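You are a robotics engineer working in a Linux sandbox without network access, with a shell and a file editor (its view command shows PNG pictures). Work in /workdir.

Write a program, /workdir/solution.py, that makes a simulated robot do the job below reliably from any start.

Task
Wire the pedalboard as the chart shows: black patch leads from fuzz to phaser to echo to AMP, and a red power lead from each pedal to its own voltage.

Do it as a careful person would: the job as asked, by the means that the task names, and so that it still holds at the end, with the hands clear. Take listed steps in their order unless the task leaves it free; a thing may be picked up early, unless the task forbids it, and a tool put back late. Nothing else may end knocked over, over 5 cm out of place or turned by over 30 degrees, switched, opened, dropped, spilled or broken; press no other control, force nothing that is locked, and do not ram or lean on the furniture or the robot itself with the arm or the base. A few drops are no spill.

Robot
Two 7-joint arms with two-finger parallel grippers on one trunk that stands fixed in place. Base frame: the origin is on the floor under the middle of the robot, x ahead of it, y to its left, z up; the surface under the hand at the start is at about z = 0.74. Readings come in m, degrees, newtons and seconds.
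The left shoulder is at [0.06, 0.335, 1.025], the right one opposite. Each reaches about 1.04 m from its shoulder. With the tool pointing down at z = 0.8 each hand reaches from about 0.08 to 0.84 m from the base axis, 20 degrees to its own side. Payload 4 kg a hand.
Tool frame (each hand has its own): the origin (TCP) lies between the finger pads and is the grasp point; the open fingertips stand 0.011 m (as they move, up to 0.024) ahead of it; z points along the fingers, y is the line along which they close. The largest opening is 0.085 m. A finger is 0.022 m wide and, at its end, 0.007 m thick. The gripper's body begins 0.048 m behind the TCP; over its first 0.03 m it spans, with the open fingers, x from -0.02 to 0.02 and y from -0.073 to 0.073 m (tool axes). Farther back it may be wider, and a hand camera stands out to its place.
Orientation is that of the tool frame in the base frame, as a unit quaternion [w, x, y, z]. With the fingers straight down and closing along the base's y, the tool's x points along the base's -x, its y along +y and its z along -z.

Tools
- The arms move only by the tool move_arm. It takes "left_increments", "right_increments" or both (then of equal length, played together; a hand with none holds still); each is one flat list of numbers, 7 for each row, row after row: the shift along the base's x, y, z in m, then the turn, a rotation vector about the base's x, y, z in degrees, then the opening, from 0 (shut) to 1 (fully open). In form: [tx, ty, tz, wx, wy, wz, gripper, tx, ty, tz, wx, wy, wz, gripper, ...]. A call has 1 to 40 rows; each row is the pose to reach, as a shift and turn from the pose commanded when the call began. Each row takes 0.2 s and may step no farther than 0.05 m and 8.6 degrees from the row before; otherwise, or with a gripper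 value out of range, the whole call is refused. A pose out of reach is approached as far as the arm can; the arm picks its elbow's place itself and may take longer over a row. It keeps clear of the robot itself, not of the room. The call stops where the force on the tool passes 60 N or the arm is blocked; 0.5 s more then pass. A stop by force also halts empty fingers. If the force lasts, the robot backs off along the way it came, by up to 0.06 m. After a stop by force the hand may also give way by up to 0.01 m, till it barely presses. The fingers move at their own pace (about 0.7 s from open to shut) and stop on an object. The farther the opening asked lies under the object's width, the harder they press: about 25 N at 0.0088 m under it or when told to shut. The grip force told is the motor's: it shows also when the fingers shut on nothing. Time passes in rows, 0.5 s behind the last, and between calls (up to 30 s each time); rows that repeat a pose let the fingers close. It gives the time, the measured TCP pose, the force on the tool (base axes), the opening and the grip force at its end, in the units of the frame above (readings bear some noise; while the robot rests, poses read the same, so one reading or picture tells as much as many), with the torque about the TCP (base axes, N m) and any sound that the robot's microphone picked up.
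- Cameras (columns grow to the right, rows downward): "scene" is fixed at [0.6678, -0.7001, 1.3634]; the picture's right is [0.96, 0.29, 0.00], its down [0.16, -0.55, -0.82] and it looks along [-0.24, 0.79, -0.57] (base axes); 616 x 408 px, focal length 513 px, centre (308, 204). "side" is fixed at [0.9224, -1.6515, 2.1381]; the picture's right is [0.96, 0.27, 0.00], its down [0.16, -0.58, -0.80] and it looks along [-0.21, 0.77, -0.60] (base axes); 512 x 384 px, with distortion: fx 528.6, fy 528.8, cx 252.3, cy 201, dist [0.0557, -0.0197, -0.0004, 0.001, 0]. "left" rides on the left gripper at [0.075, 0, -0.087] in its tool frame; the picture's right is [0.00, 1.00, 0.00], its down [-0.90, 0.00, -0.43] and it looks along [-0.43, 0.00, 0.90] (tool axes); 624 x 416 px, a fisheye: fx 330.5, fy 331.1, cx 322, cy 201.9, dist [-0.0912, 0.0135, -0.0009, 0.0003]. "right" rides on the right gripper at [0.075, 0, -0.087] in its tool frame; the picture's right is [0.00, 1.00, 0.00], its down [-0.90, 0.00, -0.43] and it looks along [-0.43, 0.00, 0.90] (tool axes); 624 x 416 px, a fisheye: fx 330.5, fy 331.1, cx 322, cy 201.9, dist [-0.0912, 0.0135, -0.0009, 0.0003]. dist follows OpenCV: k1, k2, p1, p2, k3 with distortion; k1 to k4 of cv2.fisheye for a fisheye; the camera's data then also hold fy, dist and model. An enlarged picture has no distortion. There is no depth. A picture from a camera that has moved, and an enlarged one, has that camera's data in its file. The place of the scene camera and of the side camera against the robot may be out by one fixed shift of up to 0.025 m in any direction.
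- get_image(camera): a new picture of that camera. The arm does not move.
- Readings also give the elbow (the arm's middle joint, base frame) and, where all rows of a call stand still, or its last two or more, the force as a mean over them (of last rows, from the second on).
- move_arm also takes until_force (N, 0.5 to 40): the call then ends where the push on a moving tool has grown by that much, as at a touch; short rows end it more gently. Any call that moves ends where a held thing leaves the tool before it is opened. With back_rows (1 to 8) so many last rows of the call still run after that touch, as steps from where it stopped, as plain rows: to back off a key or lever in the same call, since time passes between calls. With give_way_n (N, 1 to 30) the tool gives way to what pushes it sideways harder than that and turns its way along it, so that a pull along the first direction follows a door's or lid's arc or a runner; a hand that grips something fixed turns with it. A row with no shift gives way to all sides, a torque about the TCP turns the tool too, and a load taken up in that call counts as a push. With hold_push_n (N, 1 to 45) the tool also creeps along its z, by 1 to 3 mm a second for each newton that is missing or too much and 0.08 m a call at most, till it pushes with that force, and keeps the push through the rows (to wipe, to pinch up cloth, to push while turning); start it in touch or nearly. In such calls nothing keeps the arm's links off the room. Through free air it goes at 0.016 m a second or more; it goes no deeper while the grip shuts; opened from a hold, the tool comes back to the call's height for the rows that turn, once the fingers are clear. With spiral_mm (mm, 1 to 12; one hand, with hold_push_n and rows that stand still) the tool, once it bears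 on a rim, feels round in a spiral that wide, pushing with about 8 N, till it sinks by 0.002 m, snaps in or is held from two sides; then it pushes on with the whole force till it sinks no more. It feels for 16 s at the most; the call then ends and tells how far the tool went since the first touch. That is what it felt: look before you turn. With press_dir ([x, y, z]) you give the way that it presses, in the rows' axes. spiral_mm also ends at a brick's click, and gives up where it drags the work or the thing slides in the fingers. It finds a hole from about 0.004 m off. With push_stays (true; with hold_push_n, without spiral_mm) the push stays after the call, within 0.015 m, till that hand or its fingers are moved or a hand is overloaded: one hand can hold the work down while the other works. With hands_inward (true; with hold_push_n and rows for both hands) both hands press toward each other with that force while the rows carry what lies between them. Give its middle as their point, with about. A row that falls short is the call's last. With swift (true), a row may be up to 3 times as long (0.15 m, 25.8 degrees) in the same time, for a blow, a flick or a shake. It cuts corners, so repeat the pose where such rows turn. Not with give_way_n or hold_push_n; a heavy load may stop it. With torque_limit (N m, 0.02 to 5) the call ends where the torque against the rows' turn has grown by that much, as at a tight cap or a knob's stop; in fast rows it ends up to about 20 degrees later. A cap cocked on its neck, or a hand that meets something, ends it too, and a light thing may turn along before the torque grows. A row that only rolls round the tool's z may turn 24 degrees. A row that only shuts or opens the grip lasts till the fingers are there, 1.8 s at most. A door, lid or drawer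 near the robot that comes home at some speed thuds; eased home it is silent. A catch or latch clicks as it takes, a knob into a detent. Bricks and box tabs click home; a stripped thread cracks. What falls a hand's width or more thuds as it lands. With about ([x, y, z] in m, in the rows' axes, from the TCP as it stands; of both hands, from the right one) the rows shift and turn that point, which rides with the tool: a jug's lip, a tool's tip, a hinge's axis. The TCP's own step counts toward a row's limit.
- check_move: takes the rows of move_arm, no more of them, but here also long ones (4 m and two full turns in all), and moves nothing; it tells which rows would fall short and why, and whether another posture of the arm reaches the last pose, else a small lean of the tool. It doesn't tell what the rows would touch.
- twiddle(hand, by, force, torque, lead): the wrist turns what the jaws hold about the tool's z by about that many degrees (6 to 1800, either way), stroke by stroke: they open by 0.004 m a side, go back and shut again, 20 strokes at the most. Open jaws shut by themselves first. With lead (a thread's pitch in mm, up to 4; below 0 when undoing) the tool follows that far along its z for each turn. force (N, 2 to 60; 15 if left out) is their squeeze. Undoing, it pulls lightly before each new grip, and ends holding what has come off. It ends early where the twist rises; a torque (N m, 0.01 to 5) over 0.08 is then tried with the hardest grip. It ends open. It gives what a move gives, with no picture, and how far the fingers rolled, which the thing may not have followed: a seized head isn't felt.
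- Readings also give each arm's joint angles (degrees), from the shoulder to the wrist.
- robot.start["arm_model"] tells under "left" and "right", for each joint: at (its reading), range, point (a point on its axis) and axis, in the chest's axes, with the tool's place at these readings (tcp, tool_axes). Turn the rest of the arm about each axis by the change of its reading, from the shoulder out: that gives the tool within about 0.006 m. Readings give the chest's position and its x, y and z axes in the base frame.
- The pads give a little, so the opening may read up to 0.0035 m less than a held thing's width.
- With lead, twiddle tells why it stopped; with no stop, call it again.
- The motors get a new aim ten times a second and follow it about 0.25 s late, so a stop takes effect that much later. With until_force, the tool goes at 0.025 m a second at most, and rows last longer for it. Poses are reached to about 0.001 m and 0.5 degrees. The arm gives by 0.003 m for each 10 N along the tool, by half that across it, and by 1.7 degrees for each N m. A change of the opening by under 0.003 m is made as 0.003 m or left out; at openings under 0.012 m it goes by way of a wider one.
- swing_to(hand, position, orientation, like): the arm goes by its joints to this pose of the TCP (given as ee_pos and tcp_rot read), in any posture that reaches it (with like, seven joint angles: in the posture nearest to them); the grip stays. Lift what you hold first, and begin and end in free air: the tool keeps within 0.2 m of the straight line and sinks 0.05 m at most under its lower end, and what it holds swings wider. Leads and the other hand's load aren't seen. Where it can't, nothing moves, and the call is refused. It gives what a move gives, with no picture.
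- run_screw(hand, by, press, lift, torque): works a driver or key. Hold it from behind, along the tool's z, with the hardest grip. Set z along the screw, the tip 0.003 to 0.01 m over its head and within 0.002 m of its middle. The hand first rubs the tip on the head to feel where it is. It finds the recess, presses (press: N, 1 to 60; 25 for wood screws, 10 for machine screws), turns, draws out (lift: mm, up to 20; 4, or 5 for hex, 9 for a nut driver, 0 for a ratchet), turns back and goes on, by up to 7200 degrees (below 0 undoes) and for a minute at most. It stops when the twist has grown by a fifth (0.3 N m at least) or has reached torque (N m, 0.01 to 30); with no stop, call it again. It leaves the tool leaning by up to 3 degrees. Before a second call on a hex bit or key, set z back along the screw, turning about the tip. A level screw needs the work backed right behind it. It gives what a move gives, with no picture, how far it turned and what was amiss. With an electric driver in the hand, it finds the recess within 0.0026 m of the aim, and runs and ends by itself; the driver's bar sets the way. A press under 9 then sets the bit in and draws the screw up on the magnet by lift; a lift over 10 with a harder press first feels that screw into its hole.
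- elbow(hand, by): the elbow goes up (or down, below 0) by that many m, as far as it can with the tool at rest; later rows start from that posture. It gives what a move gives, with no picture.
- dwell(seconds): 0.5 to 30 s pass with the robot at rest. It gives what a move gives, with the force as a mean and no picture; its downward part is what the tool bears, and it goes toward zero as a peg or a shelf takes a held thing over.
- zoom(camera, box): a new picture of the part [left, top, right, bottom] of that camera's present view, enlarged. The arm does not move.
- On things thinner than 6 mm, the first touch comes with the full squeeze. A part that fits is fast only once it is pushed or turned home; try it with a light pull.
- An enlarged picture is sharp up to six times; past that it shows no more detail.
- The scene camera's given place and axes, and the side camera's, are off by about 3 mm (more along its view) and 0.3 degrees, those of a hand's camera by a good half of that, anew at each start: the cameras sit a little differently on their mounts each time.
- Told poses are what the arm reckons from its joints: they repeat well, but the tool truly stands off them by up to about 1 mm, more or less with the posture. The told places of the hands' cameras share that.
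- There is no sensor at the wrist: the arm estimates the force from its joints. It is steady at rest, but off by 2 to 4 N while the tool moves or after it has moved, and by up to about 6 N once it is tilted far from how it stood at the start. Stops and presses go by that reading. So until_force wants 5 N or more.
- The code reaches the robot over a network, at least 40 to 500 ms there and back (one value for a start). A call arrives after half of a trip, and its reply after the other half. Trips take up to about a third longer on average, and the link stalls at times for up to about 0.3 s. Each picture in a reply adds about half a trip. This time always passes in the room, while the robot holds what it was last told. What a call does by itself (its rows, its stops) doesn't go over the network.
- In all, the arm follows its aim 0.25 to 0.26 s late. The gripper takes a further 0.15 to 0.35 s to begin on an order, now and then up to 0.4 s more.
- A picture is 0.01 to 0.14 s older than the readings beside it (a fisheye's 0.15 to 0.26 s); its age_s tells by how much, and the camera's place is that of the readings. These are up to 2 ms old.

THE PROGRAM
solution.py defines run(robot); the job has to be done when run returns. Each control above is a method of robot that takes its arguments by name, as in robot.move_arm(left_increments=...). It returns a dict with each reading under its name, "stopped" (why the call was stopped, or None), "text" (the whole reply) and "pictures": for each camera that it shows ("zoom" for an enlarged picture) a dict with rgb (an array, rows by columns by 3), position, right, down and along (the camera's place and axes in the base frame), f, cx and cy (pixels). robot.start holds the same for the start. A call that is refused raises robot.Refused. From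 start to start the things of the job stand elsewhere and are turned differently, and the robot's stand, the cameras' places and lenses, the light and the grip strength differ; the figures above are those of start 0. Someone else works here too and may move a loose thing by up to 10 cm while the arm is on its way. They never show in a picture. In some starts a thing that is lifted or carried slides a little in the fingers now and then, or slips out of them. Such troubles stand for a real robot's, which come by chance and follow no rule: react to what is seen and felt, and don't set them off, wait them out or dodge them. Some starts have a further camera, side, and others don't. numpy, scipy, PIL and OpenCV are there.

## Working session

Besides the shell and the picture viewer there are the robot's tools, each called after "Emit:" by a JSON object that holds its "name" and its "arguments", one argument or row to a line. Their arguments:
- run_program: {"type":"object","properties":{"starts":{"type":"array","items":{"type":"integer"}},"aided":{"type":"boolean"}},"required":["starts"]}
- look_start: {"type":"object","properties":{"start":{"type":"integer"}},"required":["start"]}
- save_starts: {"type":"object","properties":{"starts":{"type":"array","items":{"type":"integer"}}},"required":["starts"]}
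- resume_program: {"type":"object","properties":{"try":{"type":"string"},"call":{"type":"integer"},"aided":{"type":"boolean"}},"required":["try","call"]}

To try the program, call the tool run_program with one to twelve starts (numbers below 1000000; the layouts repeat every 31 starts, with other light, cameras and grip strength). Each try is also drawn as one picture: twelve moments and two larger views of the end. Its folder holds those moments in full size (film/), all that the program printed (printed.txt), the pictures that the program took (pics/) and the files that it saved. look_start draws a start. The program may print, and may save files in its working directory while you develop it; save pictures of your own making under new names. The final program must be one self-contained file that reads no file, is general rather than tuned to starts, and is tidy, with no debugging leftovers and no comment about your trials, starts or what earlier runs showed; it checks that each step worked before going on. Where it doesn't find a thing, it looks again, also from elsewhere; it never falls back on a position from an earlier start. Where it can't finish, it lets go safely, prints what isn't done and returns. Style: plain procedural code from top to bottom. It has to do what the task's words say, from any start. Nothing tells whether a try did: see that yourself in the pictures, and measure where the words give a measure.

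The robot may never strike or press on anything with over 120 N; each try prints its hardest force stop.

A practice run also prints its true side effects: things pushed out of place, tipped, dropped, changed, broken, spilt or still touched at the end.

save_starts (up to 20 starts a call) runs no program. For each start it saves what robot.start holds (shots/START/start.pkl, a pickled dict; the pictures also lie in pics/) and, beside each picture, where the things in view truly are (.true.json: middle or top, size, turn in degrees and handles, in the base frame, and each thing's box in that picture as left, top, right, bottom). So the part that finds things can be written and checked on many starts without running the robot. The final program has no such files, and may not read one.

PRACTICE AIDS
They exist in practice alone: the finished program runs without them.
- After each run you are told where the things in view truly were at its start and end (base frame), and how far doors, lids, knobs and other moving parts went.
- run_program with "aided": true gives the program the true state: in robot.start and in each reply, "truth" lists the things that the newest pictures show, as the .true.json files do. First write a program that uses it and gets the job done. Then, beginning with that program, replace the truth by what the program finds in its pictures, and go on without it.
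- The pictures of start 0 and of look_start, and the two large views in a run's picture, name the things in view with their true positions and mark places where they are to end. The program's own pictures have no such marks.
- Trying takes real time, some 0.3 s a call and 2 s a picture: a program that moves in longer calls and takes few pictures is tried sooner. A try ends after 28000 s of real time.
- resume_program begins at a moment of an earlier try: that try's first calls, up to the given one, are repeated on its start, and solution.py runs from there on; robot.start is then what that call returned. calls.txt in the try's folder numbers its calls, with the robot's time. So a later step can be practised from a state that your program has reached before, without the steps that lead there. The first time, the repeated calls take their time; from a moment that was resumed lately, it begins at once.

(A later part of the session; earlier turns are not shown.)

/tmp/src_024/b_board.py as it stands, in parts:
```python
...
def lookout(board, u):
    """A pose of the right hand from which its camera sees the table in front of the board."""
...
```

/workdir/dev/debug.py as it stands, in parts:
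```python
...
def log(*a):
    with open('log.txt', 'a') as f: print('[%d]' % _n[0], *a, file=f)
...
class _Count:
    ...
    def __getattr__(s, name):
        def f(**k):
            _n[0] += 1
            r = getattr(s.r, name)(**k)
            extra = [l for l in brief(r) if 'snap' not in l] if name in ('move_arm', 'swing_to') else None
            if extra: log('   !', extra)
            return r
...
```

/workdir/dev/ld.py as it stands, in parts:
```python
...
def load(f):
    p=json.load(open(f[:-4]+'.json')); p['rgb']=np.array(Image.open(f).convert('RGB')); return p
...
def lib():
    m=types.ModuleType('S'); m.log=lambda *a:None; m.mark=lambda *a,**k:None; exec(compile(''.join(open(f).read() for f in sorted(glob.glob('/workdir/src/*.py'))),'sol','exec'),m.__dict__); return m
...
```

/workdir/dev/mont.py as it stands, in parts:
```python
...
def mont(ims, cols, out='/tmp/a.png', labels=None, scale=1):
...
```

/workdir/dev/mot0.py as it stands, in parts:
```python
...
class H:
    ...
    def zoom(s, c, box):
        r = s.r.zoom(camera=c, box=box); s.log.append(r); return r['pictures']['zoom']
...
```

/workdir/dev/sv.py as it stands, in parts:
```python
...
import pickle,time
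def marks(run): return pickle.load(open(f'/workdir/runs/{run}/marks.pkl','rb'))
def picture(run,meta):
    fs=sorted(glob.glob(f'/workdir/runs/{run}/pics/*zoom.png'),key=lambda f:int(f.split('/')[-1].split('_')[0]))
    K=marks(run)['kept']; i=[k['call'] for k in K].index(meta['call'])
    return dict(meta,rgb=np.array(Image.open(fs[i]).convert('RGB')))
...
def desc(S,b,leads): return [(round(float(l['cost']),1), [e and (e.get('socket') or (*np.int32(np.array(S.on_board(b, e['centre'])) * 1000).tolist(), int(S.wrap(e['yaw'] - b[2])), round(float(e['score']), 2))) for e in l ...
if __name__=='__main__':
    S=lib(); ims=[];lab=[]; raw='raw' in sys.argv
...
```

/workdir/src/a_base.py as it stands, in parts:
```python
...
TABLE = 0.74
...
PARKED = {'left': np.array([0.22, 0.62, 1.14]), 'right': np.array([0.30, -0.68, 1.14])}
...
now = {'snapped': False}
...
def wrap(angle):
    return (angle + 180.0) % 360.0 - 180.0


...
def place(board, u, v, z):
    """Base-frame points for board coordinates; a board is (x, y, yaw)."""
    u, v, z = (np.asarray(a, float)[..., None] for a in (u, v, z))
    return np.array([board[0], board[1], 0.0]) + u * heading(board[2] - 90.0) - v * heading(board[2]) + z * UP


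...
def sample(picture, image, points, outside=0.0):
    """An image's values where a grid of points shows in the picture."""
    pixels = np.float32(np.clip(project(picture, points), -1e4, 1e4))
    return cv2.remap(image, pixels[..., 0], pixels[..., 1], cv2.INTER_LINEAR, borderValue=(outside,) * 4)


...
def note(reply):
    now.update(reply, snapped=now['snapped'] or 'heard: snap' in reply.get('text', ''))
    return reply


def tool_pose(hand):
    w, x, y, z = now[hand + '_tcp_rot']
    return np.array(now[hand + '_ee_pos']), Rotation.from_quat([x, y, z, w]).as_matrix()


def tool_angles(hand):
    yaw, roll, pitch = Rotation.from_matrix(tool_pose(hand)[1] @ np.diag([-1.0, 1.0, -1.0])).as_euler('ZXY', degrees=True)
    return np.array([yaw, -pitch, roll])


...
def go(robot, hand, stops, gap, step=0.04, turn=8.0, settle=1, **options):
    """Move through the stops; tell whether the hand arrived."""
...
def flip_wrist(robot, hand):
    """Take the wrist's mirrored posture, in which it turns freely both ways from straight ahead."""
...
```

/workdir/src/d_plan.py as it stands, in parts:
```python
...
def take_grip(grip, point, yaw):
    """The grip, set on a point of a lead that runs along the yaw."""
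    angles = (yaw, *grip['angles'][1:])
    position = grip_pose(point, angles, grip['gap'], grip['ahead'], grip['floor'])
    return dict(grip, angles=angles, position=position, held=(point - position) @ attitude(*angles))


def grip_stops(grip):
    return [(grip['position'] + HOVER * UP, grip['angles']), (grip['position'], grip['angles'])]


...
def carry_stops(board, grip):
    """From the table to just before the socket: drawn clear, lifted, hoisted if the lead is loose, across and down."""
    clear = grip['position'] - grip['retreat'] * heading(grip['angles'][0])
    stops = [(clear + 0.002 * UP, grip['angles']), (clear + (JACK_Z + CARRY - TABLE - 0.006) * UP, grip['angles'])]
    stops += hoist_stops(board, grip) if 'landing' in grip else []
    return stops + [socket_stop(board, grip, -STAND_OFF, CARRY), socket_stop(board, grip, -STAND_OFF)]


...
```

```bash
cd /workdir/runs; awk -F'[][]' '$2>=100 && $2<=172' 026_start0/log.txt | cut -c1-420
```

```text
[100]    push aim 27.0 gone 25.5 F 3.3 [-0.   1.5] 0.0128 [0. 0. 0.] 
[101]    push aim 30.0 gone 26.5 F 5.5 [1.2 1.2] 0.0128 [0. 0. 0.] 
[102]    push aim 32.0 gone 27.1 F 7.9 [2.  1.9] 0.0128 [0. 0. 0.] 
[103]    ! ['right hand out of reach, approached as far as the arm can: row 5 (row 5: joint 1 at its end (1 is at the shoulder); short by 0.002 m and 3.0 degrees)']
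[103]    push aim 34.0 gone 27.8 F 8.1 [3.  0.7] 0.0128 [-0.1  0.1  0.1] 
[104]    ! ['right hand out of reach, approached as far as the arm can: row 6 (row 6: joint 1 at its end (1 is at the shoulder); short by 0.003 m and 7.0 degrees)']
[104]    push aim 36.0 gone 28.2 F 7.0 [3.5 1. ] 0.0128 [-0.2  0.2  0.1] 
[105]    ! ['right hand out of reach, approached as far as the arm can: row 5 (row 5: joint 1 at its end (1 is at the shoulder); short by 0.002 m and 4.0 degrees)']
[105]    push aim 37.5 gone 28.2 F 4.9 [ 1.8 -1. ] 0.0128 [-0.5  0.5  0.3] 
[106]    ! ['right hand out of reach, approached as far as the arm can: row 5 (row 5: joint 1 at its end (1 is at the shoulder); short by 0.002 m and 3.0 degrees)']
[106]    push aim 37.5 gone 28.3 F 3.5 [ 3.5 -0.1] 0.0128 [-0.5  0.5  0.3] 
[107]    ! ['right hand out of reach, approached as far as the arm can: row 5 (row 5: joint 1 at its end (1 is at the shoulder); short by 0.002 m and 4.0 degrees)']
[107]    push aim 37.6 gone 28.2 F 4.0 [ 3.1 -1.3] 0.0128 [-0.8  0.7  0.2] 
[108]    ! ['right hand out of reach, approached as far as the arm can: row 6 (row 6: joint 1 at its end (1 is at the shoulder); short by 0.004 m and 7.0 degrees)']
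[108]    push aim 37.6 gone 28.1 F 3.8 [4.5 0.2] 0.0128 [-1.   0.9  0.1] 
[109]    ! ['right hand out of reach, approached as far as the arm can: row 5 (row 5: joint 1 at its end (1 is at the shoulder); short by 0.002 m and 4.0 degrees)']
[109]    push aim 37.6 gone 27.8 F 1.0 [ 4.9 -0.7] 0.0128 [-1.5  1.4  0.2] 
[110] BOOT 0.0228
[114]    push aim 3.0 gone 0.2 F 5.0 [1.3 0.8] 0.0128 [0. 0. 0.] 
[115]    push aim 5.0 gone 0.3 F 8.6 [ 0.6 -0.3] 0.0128 [0. 0. 0.] 
[116]    push aim 7.0 gone 4.2 F 6.3 [1.1 0.3] 0.0128 [0. 0. 0.] 
[117]    push aim 9.0 gone 4.6 F 11.8 [1.6 1.4] 0.0128 [0. 0. 0.] 
[118]    push aim 10.9 gone 7.7 F 9.5 [0.7 0.2] 0.0131 [-0.  0.  0.] 
[119]    push aim 12.9 gone 9.6 F 7.5 [ 3.9 -1.3] 0.0128 [-0.  0.  0.] 
[120]    push aim 14.9 gone 11.7 F 7.3 [1.  0.8] 0.0131 [-0.4  0.4 -0.2] 
[121]    push aim 16.9 gone 13.5 F 5.0 [ 3.3 -0.6] 0.0128 [-0.4  0.4 -0.2] 
[122]    push aim 18.9 gone 13.7 F 10.6 [4.3 0.6] 0.0128 [-0.6  0.6 -0.2] 
[123]    push aim 20.9 gone 16.9 F 10.8 [4.8 1. ] 0.0128 [-1.1  1.  -0.1] 
[124]    push aim 22.9 gone 22.6 F -2.4 [ 0.  -0.9] 0.0128 [-1.8  1.6  0.1] 
[125]    push aim 25.9 gone 22.7 F 6.2 [2.7 1.5] 0.0128 [-1.8  1.6  0.1] 
[126]    push aim 27.9 gone 23.3 F 9.2 [2.9 2.3] 0.0128 [-1.9  1.8  0.2] 
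[127] BOOT 0.0188
[131]    push aim 3.0 gone 2.0 F 3.1 [ 0.3 -0. ] 0.0059 [0. 0. 0.] 
[132]    push aim 6.0 gone 4.4 F 4.3 [0.7 0.2] 0.0068 [0. 0. 0.] 
[133]    push aim 8.0 gone 6.4 F 5.4 [ 0.2 -0.8] 0.0076 [0. 0. 0.] 
[134]    push aim 10.0 gone 6.4 F 9.7 [1.  0.4] 0.0076 [0. 0. 0.] 
[135]    push aim 12.0 gone 7.4 F 10.5 [ 2.2 -0.8] 0.0076 [0. 0. 0.] 
[136]    push aim 14.0 gone 8.8 F 14.2 [2.2 1.8] 0.0076 [-0.  0. -0.] 
[137]    push aim 16.0 gone 10.2 F 12.7 [ 1.1 -2. ] 0.0079 [-0.1  0.1  0.1] 
[138]    push aim 18.0 gone 14.1 F 11.1 [ 1.7 -1.7] 0.0079 [-0.1  0.1  0. ] 
[139]    push aim 20.0 gone 16.6 F 9.2 [0.7 0.9] 0.0079 [-0.2  0.2 -0. ] 
[140]    push aim 22.0 gone 18.4 F 8.5 [ 2.7 -0.8] 0.0085 [-0.2  0.2 -0. ] 
[141]    push aim 24.0 gone 20.8 F 8.6 [ 1.9 -0.2] 0.0085 [-0.3  0.3 -0.1] SNAP
[145] SEATED ECHO IN 317.1
[146]    ! ['right hand out of reach, approached as far as the arm can: row 6 (row 6: joint 1 at its end (1 is at the shoulder); short by 0.011 m and 1.0 degrees)']
[146] go failed right (array([ 0.509 , -0.0791,  1.0906]), array([47.395 , -1.9027,  0.    ])) [ 0.5401 -0.0795  1.056 ] [175.2, -54.4, 90.1, 61.9, -122.1, -105.5, -14.2] ['right hand out of reach, approached as far as the arm can: row 6 (row 6: joint 1 at its end (1 is at the shoulder); short by 0.011 m and 1.0 degrees)']
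[148] survey [ 0.4081  0.2274 47.222 ] 0.74 318.9
[148] leads [(6.7, ['FUZZ OUT', 'PHASER IN']), (4.4, ['ECHO IN', (214, 145, 71, 0.63)]), (-15.2, [(191, 78, -104, 0.95), (185, 61, -71, 0.89)])] 22.9
[148] try right PHASER OUT [214 145] (8, 0) 0 gap 0.024 retreat 0.0 0.4 False
[149] check_move right hand would fall short: row 8, 9, 10, 11 (row 8: joint 1 at its end (1 is at the shoulder); short by 0.02 m and 16.0 degrees; another posture of the arm reaches the last pose)
[149] try right PHASER OUT [214 145] (15, 0) 0 gap 0.024 retreat 0.0 0.6 False
[150] check_move right hand would fall short: row 9, 10, 11 (row 9: joint 1 at its end (1 is at the shoulder); short by 0.017 m and 14.0 degrees; another posture of the arm reaches the last pose)
[150] try right PHASER OUT [214 145] (0, 0) 0 gap 0.024 retreat 0.0 0.9 False
[151] check_move right hand would fall short: row 3, 4, 5, 6, 7, 8, 9, 10, 11 (row 3: joint 1 at its end (1 is at the shoulder); short by 0.047 m and 14.0 degrees; another posture of the arm reaches the last pose)
[151] SHIFT right [218 146] [119.   0.   0.] 0.004 to [204 192] 71 0.9
[152] check_move right hand would fall short: row 3, 4, 5, 6 (row 3: joint 1 at its end (1 is at the shoulder); short by 0.036 m and 11.0 degrees; another posture of the arm reaches the last pose)
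[152] SHIFT right [226 148] [119.   0.   0.] 0.012 to [196 190] 71 1.1
[153] check_move right hand would fall short: row 4, 6 (row 4: joint 1 at its end (1 is at the shoulder); short by 0.035 m and 0.0 degrees; another posture of the arm reaches the last pose)
[153] SHIFT right [218 146] [299.   0.   0.] 0.004 to [204 192] 71 1.3
[154] check_move right hand would fall short: row 4, 5, 6, 7 (row 4: joint 1 at its end (1 is at the shoulder); short by 0.024 m and 10.0 degrees; another posture of the arm reaches the last pose)
[154] SHIFT right [218 146] [119.  15.   0.] 0.004 to [204 192] 71 1.3
[157] close look [-2.5 -0.9  0. ] -0.8 0.84 0.63
[159] down [ 0.7 -0.2 -0.3] [1.6, -2.7, -2.5] None
[160] gap 0.0128 25.1 [1.4, -2.8, -2.6]
[166]    ! ['right hand out of reach, approached as far as the arm can: row 7 (row 7: joint 1 at its end (1 is at the shoulder); short by 0.006 m and 2.0 degrees)']
[166] go failed right (array([ 0.4793, -0.0196,  1.0867]), array([47.222, -5.056,  0.   ])) [ 0.464  -0.034   1.0245] [175.4, -51.5, 91.0, 77.7, -128.0, -95.3, -3.9] ['right hand out of reach, approached as far as the arm can: row 7 (row 7: joint 1 at its end (1 is at the shoulder); short by 0.006 m and 2.0 degrees)']
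[168] survey [ 0.4082  0.2253 47.3388] 0.2 351.0
[171] search [ 0.4166  0.2354 48.    ] 3.5742521
```

```bash
cd /workdir/runs; awk -F'[][]' '$2>=281 && $2<=426' 026_start10/log.txt | cut -c1-260 | head -130
```

```text
[281] survey [ 0.4335 -0.051   0.4162] 0.4 617.2
[281] leads [(-5.3, ['FUZZ 9V', (170, 126, -83, 1.0)]), (-20.1, [(321, 236, 106, 0.96), (312, 185, 95, 1.0)]), (17.7, [(300, 139, 99, 0.74), None])] 34.5
[281] try right SUPPLY 9V [170 126] (8, 0) 0 gap 0.022 retreat 0.0 0.1 False
[284] close look [1.9 1.9 0. ] 0.6 0.8 1.0
[286] down [ 0.2 -0.7  0. ] [1.1, -1.0, 0.0] None
[287] gap 0.0108 38.0 [0.9, -0.6, 0.8]
[289] carried True 0.0108 [0.2, 0.8, 0.1] [-17.9, 29.3, -32.9, 133.5, -126.1, -21.3, -61.0]
[290] socket SUPPLY 9V 0.78 [-2.  -0.8]
[292]    push aim 3.0 gone 3.2 F 0.7 [-0.2 -0.5] 0.0108 [0. 0. 0.] 
[293]    push aim 6.0 gone 5.4 F 0.7 [-0.5 -0.2] 0.0108 [0. 0. 0.] 
[294]    push aim 9.0 gone 5.7 F 7.3 [0.5 4.9] 0.0108 [0. 0. 0.] 
[295]    push aim 11.0 gone 6.7 F 11.2 [-1.9  5.4] 0.0108 [-0.   0.1  1. ] 
[296]    push aim 12.3 gone 7.0 F 10.5 [-1.6  2.2] 0.0108 [ 0.  -0.3  2. ] 
[297]    push aim 13.9 gone 7.4 F 13.9 [0.2 5. ] 0.0108 [ 0.  -0.4  2.1] 
[298]    push aim 13.9 gone 7.2 F 13.8 [-0.8  1.4] 0.0108 [ 0.  -0.3  2.5] 
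[299]    push aim 14.0 gone 7.4 F 13.0 [-1.2  4.6] 0.0108 [ 0.  -0.3  2.5] 
[300]    push aim 14.4 gone 7.3 F 13.8 [2.3 3.1] 0.0108 [ 0.  -0.6  2.5] 
[301]    push aim 14.5 gone 7.7 F 14.3 [0.8 3.4] 0.0108 [ 0.  -0.3  2.5] 
[302] PULL 0.0027
[304] socket SUPPLY 9V 0.81 [0.2 0.3]
[306]    push aim 3.0 gone 2.8 F 0.2 [0.5 0.1] 0.0108 [0. 0. 0.] 
[307]    push aim 6.0 gone 5.6 F 0.7 [ 0.8 -1.6] 0.0108 [0. 0. 0.] 
[308]    push aim 9.0 gone 5.9 F 5.6 [ 0.5 -0.1] 0.0108 [0. 0. 0.] 
[309]    push aim 11.0 gone 6.0 F 9.0 [ 1.3 -0.7] 0.0108 [0. 0. 0.] 
[310]    push aim 13.0 gone 6.1 F 10.9 [1.  1.1] 0.0108 [0. 0. 0.] 
[311]    push aim 14.4 gone 6.2 F 14.3 [ 1.6 -1.5] 0.0108 [0. 0. 0.] 
[312]    push aim 14.4 gone 6.1 F 13.1 [ 1.2 -3.5] 0.0108 [-0.  0. -0.] 
[313]    push aim 14.8 gone 6.1 F 11.4 [ 1.8 -3. ] 0.0108 [-0.   0.2 -0.4] 
[314]    push aim 15.4 gone 6.4 F 13.2 [ 0.9 -0.7] 0.0108 [-0.   0.3 -0.7] 
[315]    push aim 15.7 gone 6.0 F 11.8 [-0.5 -1.7] 0.0108 [-0.   0.3 -0.7] 
[316] PULL 0.001
[318] socket SUPPLY 9V 0.79 [ 0.  -0.8]
[320]    push aim 3.0 gone 3.4 F 0.9 [-1.  -0.2] 0.0108 [0. 0. 0.] 
[321]    push aim 6.0 gone 5.0 F 3.5 [-1.3  5. ] 0.0108 [0. 0. 0.] 
[322]    push aim 9.0 gone 6.7 F 2.9 [0.1 2.2] 0.0108 [ 0.  -0.3  1. ] 
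[323]    push aim 12.0 gone 7.1 F 6.8 [-0.2  3.9] 0.0108 [ 0.  -0.3  1. ] 
[324]    push aim 14.0 gone 7.5 F 10.7 [1.3 1.2] 0.0108 [ 0.  -0.3  1.5] 
[325]    push aim 15.5 gone 7.7 F 11.4 [1.1 2. ] 0.0108 [ 0.  -0.3  1.5] 
[326]    push aim 16.7 gone 7.8 F 13.7 [1.3 2.3] 0.0108 [ 0.  -0.3  1.6] 
[327]    push aim 16.8 gone 7.9 F 11.7 [3.3 1.7] 0.0108 [ 0.  -0.2  1.7] 
[328]    push aim 17.2 gone 7.9 F 13.7 [0.7 1. ] 0.0108 [-0.   0.2  1.9] 
[329]    push aim 17.2 gone 7.9 F 14.6 [1.1 3.4] 0.0108 [-0.   0.2  1.9] 
[330]    push aim 17.2 gone 8.0 F 13.2 [0.8 1.7] 0.0108 [-0.   0.3  2.2] 
[331] PULL 0.003
[333] socket SUPPLY 9V 0.84 [-0.2  1.1]
[335]    push aim 3.0 gone 2.8 F -0.4 [0.6 0.4] 0.0108 [0. 0. 0.] 
[336]    push aim 6.0 gone 6.8 F 0.3 [ 0.9 -0. ] 0.0108 [0. 0. 0.] 
[337]    push aim 9.0 gone 7.1 F 4.1 [2.  1.4] 0.0108 [0. 0. 0.] 
[338]    push aim 11.0 gone 7.1 F 5.5 [ 2.8 -0.4] 0.0108 [-0.   0.1  0. ] 
[339]    push aim 13.0 gone 7.3 F 9.7 [2.7 2. ] 0.0108 [-0.   0.2  0. ] 
[340]    push aim 15.0 gone 7.4 F 12.4 [ 1.7 -1.5] 0.0108 [-0.   0.5  0.2] 
[341]    push aim 15.7 gone 7.3 F 10.7 [ 1.  -1.3] 0.0108 [-0.   0.5  0.2] 
[342]    push aim 16.6 gone 7.5 F 11.7 [ 3. -4.] 0.0108 [-0.   0.5  0.2] 
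[343]    push aim 16.8 gone 7.4 F 10.4 [-0.6 -0.9] 0.0108 [-0.   1.1 -0.6] 
[344]    push aim 16.8 gone 7.5 F 12.8 [ 0.9 -2.1] 0.0108 [-0.   1.1 -0.6] 
[345] PULL 0.0025
[347] socket SUPPLY 9V 0.77 [0. 0.]
[349]    push aim 3.0 gone 3.2 F -0.3 [0.3 0.4] 0.0108 [0. 0. 0.] 
[350]    push aim 6.0 gone 6.0 F 0.6 [0.5 0.8] 0.0108 [0. 0. 0.] 
[351]    push aim 9.0 gone 7.7 F 2.2 [ 0.5 -2. ] 0.0108 [0. 0. 0.] 
[352]    push aim 12.0 gone 9.3 F 5.0 [ 1.2 -0.3] 0.0108 [-0.  0. -0.] 
[353]    push aim 14.0 gone 9.4 F 7.7 [ 1.8 -0.1] 0.0108 [-0.  0. -0.] 
[354]    push aim 16.0 gone 9.4 F 9.8 [ 1.3 -1.9] 0.0108 [-0.  0. -0.] 
[355]    push aim 17.9 gone 10.2 F 11.7 [ 3.8 -2.6] 0.0108 [-0.  0. -0.] 
[356]    push aim 19.0 gone 10.1 F 15.1 [0.3 1.5] 0.0108 [-0.   0.7 -0.5] 
[357]    push aim 19.0 gone 10.2 F 13.7 [1.2 0.4] 0.0108 [-0.   0.7 -0.5] 
[358]    push aim 19.1 gone 10.5 F 14.1 [ 2.1 -1.2] 0.0108 [-0.   0.7 -0.5] 
[359]    push aim 19.1 gone 10.2 F 14.6 [2.1 0.7] 0.0108 [-0.   0.7 -0.5] 
[360]    push aim 19.1 gone 10.4 F 14.4 [ 1.4 -1. ] 0.0108 [-0.   0.8 -0.5] 
[361] BOOT 0.0054
[365]    push aim 3.0 gone 3.6 F -0.0 [0.2 0.8] 0.0052 [0. 0. 0.] 
[366]    push aim 6.0 gone 6.2 F 0.4 [0.3 1. ] 0.0052 [0. 0. 0.] 
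[367]    push aim 9.0 gone 8.8 F 0.5 [0.7 0.7] 0.0052 [0. 0. 0.] 
[368]    push aim 12.0 gone 12.1 F 0.3 [-0.4  0.4] 0.0052 [0. 0. 0.] 
[369]    push aim 15.0 gone 15.2 F 1.6 [-1.2 -0.4] 0.0052 [0. 0. 0.] 
[370]    push aim 18.0 gone 17.7 F 1.9 [-0.4  0.2] 0.0052 [0. 0. 0.] 
[371]    push aim 21.0 gone 21.4 F 1.0 [-0.1  1.4] 0.0052 [0. 0. 0.] 
[371] BOOT 0.0014
[375]    push aim 3.0 gone 2.7 F -0.2 [-0.9  0.3] 0.0044 [0. 0. 0.] 
[376]    push aim 6.0 gone 6.0 F -0.2 [-0.9 -0. ] 0.0044 [0. 0. 0.] 
[377]    push aim 9.0 gone 8.5 F -0.1 [-0.9  0.7] 0.0044 [0. 0. 0.] 
[378]    push aim 12.0 gone 11.8 F -0.2 [-0.2 -0. ] 0.0044 [0. 0. 0.] 
[379]    push aim 15.0 gone 14.5 F 0.5 [-0.1 -0. ] 0.0044 [0. 0. 0.] 
[380]    push aim 18.0 gone 18.5 F 0.0 [-0.3  0.2] 0.0044 [0. 0. 0.] 
[381]    push aim 21.0 gone 20.4 F 0.2 [ 0.3 -0. ] 0.0044 [0. 0. 0.] 
[382]    push aim 24.0 gone 24.0 F 0.6 [ 0.8 -0.4] 0.0044 [0. 0. 0.] 
[383]    push aim 27.0 gone 26.8 F -0.0 [ 0.6 -0.6] 0.0044 [0. 0. 0.] 
[386] STUCK SUPPLY 9V 780.3
[389] survey [ 0.4337 -0.0509  0.4263] 0.39 782.1
[389] SUSPECT ['SUPPLY 9V']
[392] survey [ 0.4345 -0.0511  0.2442] 0.3 783.9
[392] SUSPECT ['SUPPLY 9V']
[392] leads [(-0.4, ['FUZZ 9V', (234, 50, -42, 0.73)]), (-18.8, [(314, 185, 95, 0.99), (324, 235, 104, 0.96)]), (16.1, [(301, 139, 101, 0.69), (292, 128, 104, 0.63)])] 32.1
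[392] try right SUPPLY 9V [234  50] (0, 5) 0 gap 0.022 retreat 0.0 2.1 False
[395] close look [0.3 1.6 0. ] 4.8 0.69 0.73
[397] down [-0.6 -0.2  0.2] [-0.3, -0.9, 1.4] None
[398] gap 0.0108 38.9 [-0.2, -0.9, 1.4]
[400] carried True 0.0108 [0.3, -1.4, -0.4] [-22.1, 33.5, -37.8, 125.4, -141.8, -32.6, -43.9]
[401] socket SUPPLY 9V 0.8 [-1.8 -1.3]
[403]    push aim 3.0 gone 2.7 F -0.3 [-0.4  0.2] 0.0108 [0. 0. 0.] 
[404]    push aim 6.0 gone 6.1 F -0.6 [-1.3  0.1] 0.0108 [0. 0. 0.] 
[405]    push aim 9.0 gone 8.8 F -0.4 [-1.5  0.4] 0.0108 [0. 0. 0.] 
[406]    push aim 12.0 gone 10.2 F 3.3 [-0.9  1.3] 0.0108 [0. 0. 0.] 
[407]    push aim 15.0 gone 10.4 F 8.5 [-1.1  3.6] 0.0108 [0. 0. 0.] 
[408]    push aim 17.0 gone 11.1 F 9.7 [-0.6  6.6] 0.0108 [ 0.  -0.1  0.4] 
[409]    push aim 19.0 gone 12.9 F 11.5 [-1.5  8.1] 0.0108 [ 0.  -0.2  1.7] 
[410]    push aim 20.1 gone 13.0 F 10.0 [1.3 6.2] 0.0108 [ 0.  -0.5  2.5] 
[411]    push aim 21.9 gone 12.9 F 13.0 [1.5 6. ] 0.0108 [ 0.  -0.3  2.5] 
[412]    push aim 22.2 gone 13.1 F 15.9 [0.8 5.4] 0.0108 [-0.   0.   2.5] 
[413]    push aim 22.2 gone 13.3 F 15.7 [-0.4  7. ] 0.0108 [-0.   0.2  2.5] 
[414]    push aim 22.2 gone 13.1 F 14.3 [0.5 5.3] 0.0108 [-0.   0.1  2.5] 
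[415]    push aim 22.2 gone 13.3 F 15.3 [0.9 6.5] 0.0108 [-0.   0.2  2.5] 
[416] BOOT 0.0055
[420]    push aim 3.0 gone 3.1 F 0.6 [0.  0.1] 0.0044 [0. 0. 0.] 
[421]    push aim 6.0 gone 6.4 F 0.9 [0.2 0.3] 0.0044 [0. 0. 0.] 
[422]    push aim 9.0 gone 9.2 F 0.8 [ 0.2 -0.2] 0.0044 [0. 0. 0.] 
[423]    push aim 12.0 gone 12.2 F 0.2 [-0.3 -0.2] 0.0044 [0. 0. 0.] 
[424]    push aim 15.0 gone 15.3 F 0.7 [ 0.2 -0.1] 0.0044 [0. 0. 0.] 
[425]    push aim 18.0 gone 17.9 F 0.4 [ 0.9 -0.5] 0.0044 [0. 0. 0.] 
[426]    push aim 21.0 gone 20.9 F 0.5 [ 1.  -0.1] 0.0044 [0. 0. 0.] 
[426] BOOT 0.0015
```

```bash
cd /workdir/dev; grep -n "carried\|try " ../runs/026_start0/log.txt | head -12 | cut -c1-250; cat > zs.py <<'EOF'
"""zs.py RUN call...: the zoom pictures nearest to these calls"""
from sv import *
ims=[];lab=[]
for a in sys.argv[1:]:
    if 'start' in a: run=a; K=marks(run)['kept']; continue
    k=min(K,key=lambda k:abs(k['call']-int(a))); ims.append(picture(run,k)['rgb']); lab.append(f'{run} {k["call"]}')
mont(ims,min(4,len(ims)),labels=lab,scale=0.62)
EOF
python3 zs.py 026_start10 280 284 290 304 333 347 395 401
```

```text
6:[11] try right FUZZ OUT [213 167] (8, 0) 0 gap 0.024 retreat 0.0 1.3 (array([230, 159], dtype=int32), -75, 0.0)
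10:[21] carried True 0.0128 [0.4, -1.1, -1.9] [30.3, 53.8, -42.3, 84.0, -134.4, -51.4, -38.5]
31:[46] try right PHASER IN [243 146] (8, 0) 0 gap 0.024 retreat 0.0 0.1 False
35:[54] carried True 0.0128 [-1.5, -2.2, -1.9] [24.2, 53.9, -42.8, 84.7, -134.1, -50.9, -33.0]
56:[79] try right ECHO IN [ 95 219] (8, 0) 0 gap 0.024 retreat 0.0 1.9 (array([230, 160], dtype=int32), 75, 0.0)
60:[89] carried True 0.0128 [-0.6, -1.5, -2.1] [174.3, -64.5, 124.6, 69.2, -128.2, -62.8, -1.4]
118:[148] try right PHASER OUT [214 145] (8, 0) 0 gap 0.024 retreat 0.0 0.4 False
120:[149] try right PHASER OUT [214 145] (15, 0) 0 gap 0.024 retreat 0.0 0.6 False
122:[150] try right PHASER OUT [214 145] (0, 0) 0 gap 0.024 retreat 0.0 0.9 False
140:[174] try right PHASER OUT [205 193] (8, 0) 0 gap 0.024 retreat 0.0 0.1 False
142:[175] try right PHASER OUT [205 193] (15, 0) 0 gap 0.024 retreat 0.0 0.3 False
144:[176] try right PHASER OUT [205 193] (0, 0) 0 gap 0.024 retreat 0.0 0.6 False
```

View /tmp/a.png

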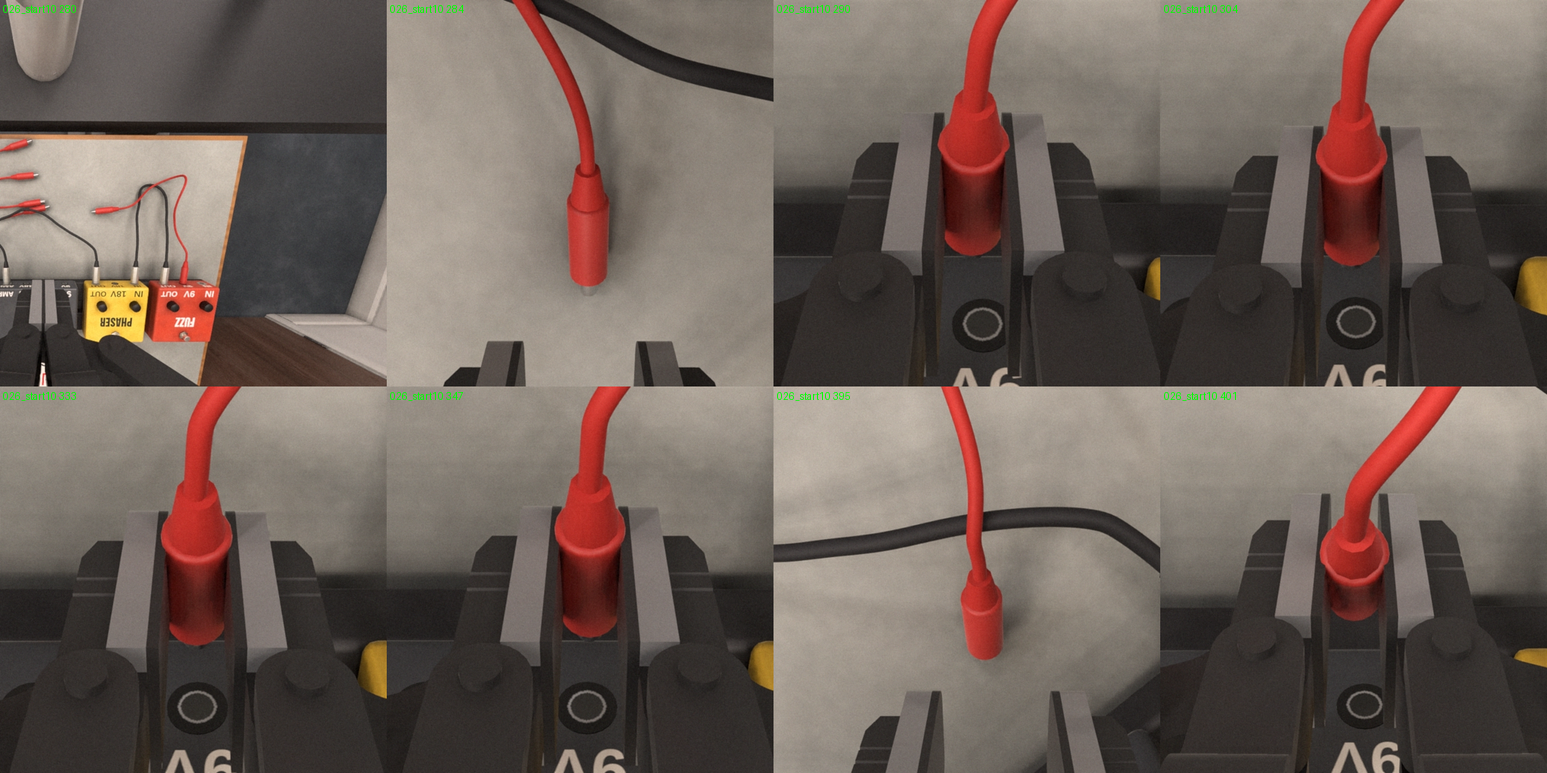

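```bash
cd /workdir
sed -i 's/            _n\[0\] += 1/            _n[0] += 1\n            if _n[0] > 720: raise RuntimeError("call cap")/' dev/debug.py
grep -h "carried" runs/026*/log.txt | awk -F'[][]' '{print $2, $6}' | head -60; sed -n 84,92p runs/026_start0/calls.txt | cut -c1-200; cat dev/exp.sh; python3 - <<'EOF'
import pickle
s=pickle.load(open('/workdir/shots/0/start.pkl','rb'))
for j in s['arm_model']['right']['joints'] if 'joints' in s['arm_model']['right'] else s['arm_model']['right'].items(): print(j)
EOF
```

```text
21 30.3, 53.8, -42.3, 84.0, -134.4, -51.4, -38.5
54 24.2, 53.9, -42.8, 84.7, -134.1, -50.9, -33.0
89 174.3, -64.5, 124.6, 69.2, -128.2, -62.8, -1.4
813 156.9, -77.6, 99.1, 78.1, -101.4, -62.2, -6.6
849 166.7, -76.5, 96.8, 85.3, -98.0, -70.7, -24.4
1737 33.2, 35.5, -46.2, 58.7, -129.1, -106.7, -113.6
1800 173.0, -68.7, 109.1, 83.8, -107.6, -61.2, -24.7
2144 172.4, -67.6, 108.9, 88.1, -107.6, -59.3, -24.7
2169 165.2, -82.5, 90.4, 67.4, -96.6, -77.7, -1.7
21 26.2, 52.5, -43.1, 88.1, -133.8, -49.1, -34.8
55 20.4, 53.0, -44.0, 87.7, -133.7, -49.6, -29.5
91 13.8, 54.2, -44.2, 84.8, -135.1, -51.0, -20.3
125 -1.3, 62.9, -46.0, 64.2, -138.1, -60.8, 8.1
162 -4.2, 68.6, -65.8, 71.4, -117.2, -67.9, -9.1
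195 -12.5, 71.8, -65.5, 61.6, -120.5, -63.7, 8.7
231 27.0, 58.6, -53.1, 82.6, -125.0, -57.6, -41.9
285 6.8, 61.6, -54.9, 76.7, -126.3, -59.6, -17.3
311 3.5, 62.6, -51.9, 70.3, -130.4, -60.8, -6.4
348 16.6, 57.3, -48.8, 81.5, -130.4, -54.6, -26.0
374 -1.5, 69.3, -54.3, 52.6, -130.2, -69.3, 10.4
407 6.0, 61.1, -51.0, 73.7, -130.5, -59.0, -10.8
21 19.8, 31.2, -24.7, 124.7, -137.0, -26.5, -79.0
54 -1.5, 36.0, -39.2, 122.3, -140.4, -35.3, -65.7
102 122.1, -30.6, 141.3, 134.2, -131.5, -20.1, -20.9
136 160.6, -34.7, 136.0, 129.1, -133.7, -33.3, -59.7
187 66.7, 72.0, -35.8, 42.1, -112.2, -65.5, -106.1
229 111.4, -46.4, 123.2, 116.2, -128.9, -54.0, -17.7
266 31.5, 32.0, -11.9, 118.5, -153.7, -26.1, -64.4
289 -17.9, 29.3, -32.9, 133.5, -126.1, -21.3, -61.0
400 -22.1, 33.5, -37.8, 125.4, -141.8, -32.6, -43.9
454 -20.2, 30.2, -35.9, 133.4, -123.6, -22.4, -63.1
508 -20.9, 30.7, -37.1, 133.1, -123.4, -23.4, -63.4
562 -15.0, 28.4, -28.5, 133.1, -132.6, -19.7, -54.2
617 -14.7, 28.4, -28.6, 133.2, -131.9, -20.0, -55.0
670 -16.3, 28.6, -30.3, 133.3, -129.8, -20.2, -57.0
773 -22.7, 34.8, -48.0, 140.1, -76.9, -18.2, -117.2
796 -47.4, 46.7, -62.9, 124.2, -120.8, -48.9, -53.1
950 -28.3, 30.8, -38.3, 133.5, -122.9, -23.1, -57.7
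973 -64.7, 39.4, -51.9, 126.1, -121.7, -32.4, -28.8
21 30.1, 63.9, -45.9, 61.1, -132.6, -63.4, -28.5
54 35.8, 64.3, -44.6, 59.1, -133.7, -64.4, -31.7
88 26.3, 61.7, -38.2, 61.3, -141.3, -59.9, -18.5
121 5.2, 65.2, -44.7, 58.4, -137.8, -55.7, 1.0
171 7.4, 64.3, -48.5, 64.1, -131.1, -54.9, -9.5
204 -4.6, 69.1, -54.1, 59.4, -129.6, -51.2, 3.7
239 21.2, 67.4, -47.4, 52.1, -133.2, -67.5, -13.8
261 38.9, 62.1, -41.2, 64.1, -130.3, -54.8, -39.5
285 29.2, 65.3, -43.3, 55.1, -136.5, -64.5, -21.2
341 11.9, 65.5, -48.2, 60.5, -131.2, -56.5, -11.3
367 14.4, 64.6, -48.1, 62.7, -130.3, -56.1, -15.5
389 -0.5, 68.6, -53.1, 59.2, -128.3, -51.2, -0.8
84 191.4 s move_arm
85 193.0 s move_arm
86 205.8 s move_arm
87 221.1 s move_arm
88 233.2 s move_arm
89 234.9 s move_arm
90 234.9 s zoom
91 236.2 s move_arm
92 237.2 s move_arm
#!/bin/bash
cd /workdir; cat src/*.py $1 dev/debug.py > solution.py; python3 -m py_compile solution.py
('at', [-16.84, 29.75, -52.37, 81.84, 23.52, 79.85, 144.13])
('range', [[-175.0, 175.0], [-126.0, 126.0], [-175.0, 175.0], [2.0, 145.0], [-175.0, 175.0], [-117.0, 117.0], [-175.0, 175.0]])
('point', [[0.06, -0.33, -0.1284], [0.0584, -0.3351, 0.0], [0.1565, -0.3715, 0.1826], [0.2534, -0.3968, 0.3678], [0.4164, -0.2713, 0.3335], [0.5007, -0.21, 0.3148], [0.5005, -0.2098, 0.1473]])
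('axis', [[0.0, 0.0, 1.0], [0.2898, 0.9571, 0.0], [-0.475, 0.1438, -0.8682], [-0.4811, 0.7836, 0.393], [-0.7968, -0.5778, 0.1767], [-0.5871, 0.8096, 0.0002], [0.0004, 0.0001, 1.0]])
('slides', [False, False, False, False, False, False, False])
('tcp', [0.5004, -0.2099, 0.0053])
('tool_axes', [[-1.0, -0.0013, 0.0004], [-0.0013, 1.0, -0.0001], [-0.0004, -0.0001, -1.0]])
```

```bash
cd /workdir; cat > dev/e6.py <<'EOF'

def run(robot):
    note(robot.start); hand='right'
    board=np.array([0.4081,0.2274,47.222])
    flip_wrist(robot,'left'); go(robot,'left',[(PARKED['left'],(board[2],0,0))],0.0,settle=0); flip_wrist(robot,hand)
    plug=dict(centre=place(board,0.095,0.219,TABLE+0.0065),yaw=board[2]-100,kind='patch')
    g=dict(kind='patch',plug=plug,socket='ECHO IN',angles=(0,8,0),gap=0.024,ahead=-0.003,floor=0.0007,retreat=0.0,lean=0,hand=hand,slant=0.0,landing=(place(board,0.23,0.16,TABLE+0.006),board[2]+75))
    g=take_grip(g,plug['centre'],plug['yaw'])
    def J(): return np.int32(now['right_joint angles']).tolist(), round(now['right_elbow'][2],2)
    for by in (0,-0.07,-0.16):
        go(robot,hand,[lookout(board,0.28)],0.0); log('look',J())
        if now['right_joint angles'][1]<0:
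            p,a=tool_pose(hand); q=Rotation.from_matrix(a).as_quat()
            try: note(robot.swing_to(hand=hand,position=[float(x) for x in p],orientation=[float(q[3]),*map(float,q[:3])],like=[0,30,-50,70,-150,-90,-35])); log('swung',J(),now['clock'])
            except robot.Refused as e: log('refused',e)
        go(robot,hand,grip_stops(g)[:1],0.0); log('hover',by,J())
        if by: note(robot.elbow(hand=hand,by=by)); log('elbow',J())
        for st in carry_stops(board,g)[1:-2]:
            a=tool_pose(hand)[0]; an=tool_angles(hand)
            for t in (0.5,1):
                go(robot,hand,[(a+t*(st[0]-a),an+t*wrap(np.array(st[1])-an))],0.0,step=0.02,turn=7.0,settle=0); log('  ',np.round(tool_pose(hand)[0],2),J())
EOF
dev/exp.sh dev/e6.py
```

```text
(no output)
```

Emit:
{"name": "run_program", "arguments": {
  "starts": [0],
  "aided": true
}}

```text
start 0: the program ran to its end; ended at 135 s after 64 calls; force stops 0; side effects: none; picture: runs/027_start0/film.png
truly, at the start (base frame, m): patch lead middle [0.26, 0.07, 0.743]; patch plug middle [0.342, -0.002, 0.746], turned -122.0 degrees; patch plug middle [0.36, 0.028, 0.746], turned 59.0 degrees; patch lead middle [0.4, 0.041, 0.743]; patch plug middle [0.425, -0.066, 0.746], turned -157.0 degrees; patch plug middle [0.458, -0.051, 0.746], turned -157.0 degrees; patch lead middle [0.432, 0.113, 0.747]; patch plug middle [0.504, 0.031, 0.746], turned -136.0 degrees; patch plug middle [0.515, 0.054, 0.748], turned -134.0 degrees; power lead middle [0.593, -0.231, 0.743]; power plug middle [0.508, -0.181, 0.745], turned 49.0 degrees; power plug middle [0.531, -0.155, 0.745], turned 49.0 degrees; power lead middle [0.607, -0.166, 0.743]; power plug middle [0.526, -0.11, 0.745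], turned 45.0 degrees; power plug middle [0.551, -0.085, 0.745], turned 45.0 degrees; power lead middle [0.67, -0.131, 0.743]
truly, at the end (base frame, m): patch lead middle [0.26, 0.07, 0.743]; patch plug middle [0.342, -0.002, 0.746], turned -122.0 degrees; patch plug middle [0.36, 0.028, 0.746], turned 59.0 degrees; patch lead middle [0.4, 0.041, 0.743]; patch plug middle [0.425, -0.066, 0.746], turned -157.0 degrees; patch plug middle [0.458, -0.051, 0.746], turned -157.0 degrees; patch lead middle [0.432, 0.113, 0.747]; patch plug middle [0.504, 0.031, 0.746], turned -136.0 degrees; patch plug middle [0.515, 0.054, 0.748], turned -134.0 degrees; power lead middle [0.593, -0.231, 0.743]; power plug middle [0.508, -0.181, 0.745], turned 49.0 degrees; power plug middle [0.531, -0.155, 0.745], turned 49.0 degrees; power lead middle [0.607, -0.166, 0.743]; power plug middle [0.526, -0.11, 0.745], turned 45.0 degrees; power plug middle [0.551, -0.085, 0.745], turned 45.0 degrees; power lead middle [0.67, -0.131, 0.743]
{} cpu 0
```

```bash
cd /workdir; cut -c1-200 runs/027_start0/log.txt
```

```text
[0] begin
[5] swing refused right 0.46 ['mirrored']
[8] look ([4, 40, -60, 56, -145, -101, -4], 1.35)
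[9] hover 0 ([39, 37, -26, 104, -149, -49, -136], 1.36)
[10]    [0.33 0.   0.83] ([39, 37, -26, 104, -149, -49, -136], 1.36)
[11]    [0.33 0.   0.83] ([38, 37, -26, 104, -149, -49, -135], 1.36)
[12]    [0.33 0.   0.89] ([36, 31, -29, 100, -153, -57, -130], 1.39)
[13]    [0.33 0.   0.96] ([35, 26, -31, 94, -157, -67, -127], 1.4)
[14]    [ 0.32 -0.    1.04] ([29, 15, -43, 97, -150, -68, -84], 1.43)
[15]    [ 0.32 -0.    1.12] ([62, -5, 8, 103, -174, -54, -9], 1.44)
[16]    [0.41 0.02 1.12] ([155, -11, 102, 95, -165, -54, -8], 1.44)
[17]    [0.49 0.04 1.12] ([170, -28, 106, 82, -145, -62, -17], 1.4)
[18]    [0.49 0.03 1.1 ] ([169, -28, 107, 86, -143, -58, -19], 1.4)
[19]    [0.49 0.04 1.07] ([169, -29, 108, 91, -142, -53, -20], 1.39)
[20]    [0.51 0.01 1.02] ([166, -32, 110, 97, -138, -46, -20], 1.38)
[21]    [ 0.52 -0.02  0.98] ([164, -34, 114, 101, -135, -39, -20], 1.37)
[22]    [ 0.54 -0.03  0.94] ([164, -37, 117, 104, -130, -35, -21], 1.36)
[23]    [ 0.55 -0.05  0.91] ([164, -39, 122, 106, -128, -29, -21], 1.35)
[24]    [ 0.6  -0.07  0.89] ([167, -49, 120, 88, -131, -49, -10], 1.3)
[25]    [ 0.66 -0.09  0.88] ([175, -59, 123, 65, -133, -69, 1], 1.25)
[26] look ([175, -50, 89, 62, -126, -108, -16], 1.3)
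[27] swung ([4, 38, -57, 59, -148, -97, -3], 1.36) 78.7
[28] hover -0.07 ([40, 36, -23, 104, -151, -48, -134], 1.36)
[29] elbow ([19, 51, -62, 103, -123, -67, -158], 1.29)
[30]    [0.33 0.   0.83] ([20, 51, -62, 103, -123, -67, -158], 1.29)
[31]    [0.33 0.   0.83] ([20, 51, -62, 103, -123, -67, -158], 1.29)
[32]    [0.33 0.   0.89] ([17, 46, -67, 99, -129, -73, -153], 1.32)
[33]    [0.33 0.   0.96] ([15, 41, -71, 94, -134, -81, -148], 1.34)
[34]    [ 0.32 -0.    1.04] ([10, 36, -88, 97, -125, -88, -106], 1.37)
[35]    [ 0.32 -0.    1.12] ([-10, 44, -121, 102, -117, -88, -62], 1.33)
[36]    [0.41 0.02 1.12] ([-7, 50, -115, 92, -111, -89, -51], 1.3)
[37]    [0.49 0.04 1.12] ([-3, 54, -109, 79, -106, -89, -38], 1.28)
[38]    [0.49 0.04 1.1 ] ([-3, 56, -108, 84, -104, -87, -41], 1.26)
[39]    [0.49 0.03 1.07] ([-4, 57, -106, 88, -103, -84, -43], 1.25)
[40]    [0.51 0.01 1.02] ([-9, 62, -106, 94, -99, -82, -44], 1.22)
[41]    [ 0.52 -0.02  0.98] ([-13, 67, -104, 98, -96, -78, -43], 1.19)
[42]    [ 0.54 -0.03  0.94] ([-16, 70, -102, 101, -92, -76, -43], 1.17)
[43]    [ 0.55 -0.05  0.91] ([-17, 74, -99, 104, -89, -74, -42], 1.15)
[44]    [ 0.6  -0.07  0.89] ([-13, 75, -96, 85, -96, -81, -26], 1.14)
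[45]    [ 0.66 -0.09  0.88] ([-6, 76, -91, 62, -100, -90, -10], 1.13)
[46] look ([0, 48, -82, 57, -129, -107, -14], 1.31)
[47] hover -0.16 ([26, 43, -46, 104, -134, -57, -149], 1.33)
[48] elbow ([14, 69, -86, 103, -107, -89, -169], 1.18)
[49]    [0.33 0.   0.83] ([14, 69, -86, 103, -107, -89, -169], 1.18)
[50]    [0.33 0.   0.83] ([15, 69, -85, 103, -107, -89, -169], 1.18)
[51]    [0.33 0.   0.89] ([14, 61, -87, 99, -115, -91, -164], 1.23)
[52]    [0.33 0.   0.96] ([13, 54, -88, 93, -123, -93, -158], 1.28)
[53]    [ 0.33 -0.    1.04] ([11, 45, -97, 97, -119, -98, -113], 1.33)
[54]    [ 0.32 -0.    1.12] ([-3, 50, -126, 102, -112, -97, -67], 1.3)
[55]    [0.41 0.02 1.12] ([-2, 55, -121, 92, -105, -98, -54], 1.27)
[56]    [0.49 0.04 1.12] ([0, 59, -116, 79, -99, -97, -40], 1.25)
[57]    [0.49 0.04 1.1 ] ([-1, 61, -115, 84, -98, -94, -43], 1.23)
[58]    [0.49 0.04 1.07] ([-2, 63, -114, 88, -96, -93, -45], 1.22)
[59]    [0.51 0.01 1.02] ([-6, 68, -113, 94, -93, -90, -45], 1.18)
[60]    [ 0.52 -0.01  0.98] ([-10, 73, -111, 98, -90, -87, -44], 1.15)
[61]    [ 0.54 -0.03  0.94] ([-13, 77, -109, 101, -87, -85, -43], 1.12)
[62]    [ 0.55 -0.05  0.91] ([-16, 81, -107, 104, -84, -84, -42], 1.09)
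[63]    [ 0.6  -0.07  0.89] ([-12, 80, -104, 85, -89, -89, -27], 1.1)
[64]    [ 0.66 -0.09  0.88] ([-5, 80, -100, 62, -92, -96, -11], 1.1)
```

```bash
cd /workdir/dev; cat > hs.py <<'EOF'
"""dataset of held-plug pictures"""
from sv import *
import re
def held(runs):
    out=[]
    for run in runs:
        try: M=marks(run)
        except Exception: continue
        fs=sorted(glob.glob(f'/workdir/runs/{run}/pics/*zoom.png'),key=lambda f:int(f.split('/')[-1].split('_')[0]))
        calls=[k['call'] for k in M['kept']]
        for m in M['marks']:
            if m['tag']=='socket':
                p=m['pics'][0]; out.append(dict(m,run=run,pic=dict(p,file=fs[calls.index(p['call'])])))
    return out
def rgb(m): return dict(m['pic'],rgb=np.array(Image.open(m['pic']['file']).convert('RGB')))
def allruns(*pats): return [r.split('/')[-1] for p in pats for r in sorted(glob.glob('/workdir/runs/'+p))]
if __name__=='__main__':
    S=lib(); D=held(allruns('019*','024*','026*')); print(len(D))
    print([t for t in D[0]['pic']['truth'] if 'plug' in t['name']][:2])
    for kind in S.PLUGS:
        E=[m for m in D if m['kind']==kind]; print(kind,len(E)); ims=[];lab=[]
        for m in E[::max(1,len(E)//32)][:32]:
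            p=rgb(m); pos,ax=p['tool']; x,y=np.mgrid[0.04:-0.075:-0.00025,-0.02:0.02:0.00025]
            ims.append(S.sample(p,p['rgb'],pos+np.dstack([x,y,0*x+0.018])@ax.T)); lab.append(m['run'][1:3]+'_'+m['run'][9:]+' %d'%m['call'])
        mont(ims,11,labels=lab); os.system(f'cp /tmp/a.png /tmp/{kind}.png')
EOF
python3 hs.py
```

```text
199
[{'name': 'patch plug', 'centre': [0.34, -0.003, 0.746], 'size': [0.013, 0.013, 0.07], 'yaw': 60.0, 'tilt': 90, 'foot_top_z': [0.739, 0.753]}, {'name': 'patch plug', 'centre': [0.341, 0.011, 0.746], 'size': [0.013, 0.013, 0.07], 'yaw': 59.0, 'tilt': 90, 'foot_top_z': [0.74, 0.753]}]
patch 102
power 97
```

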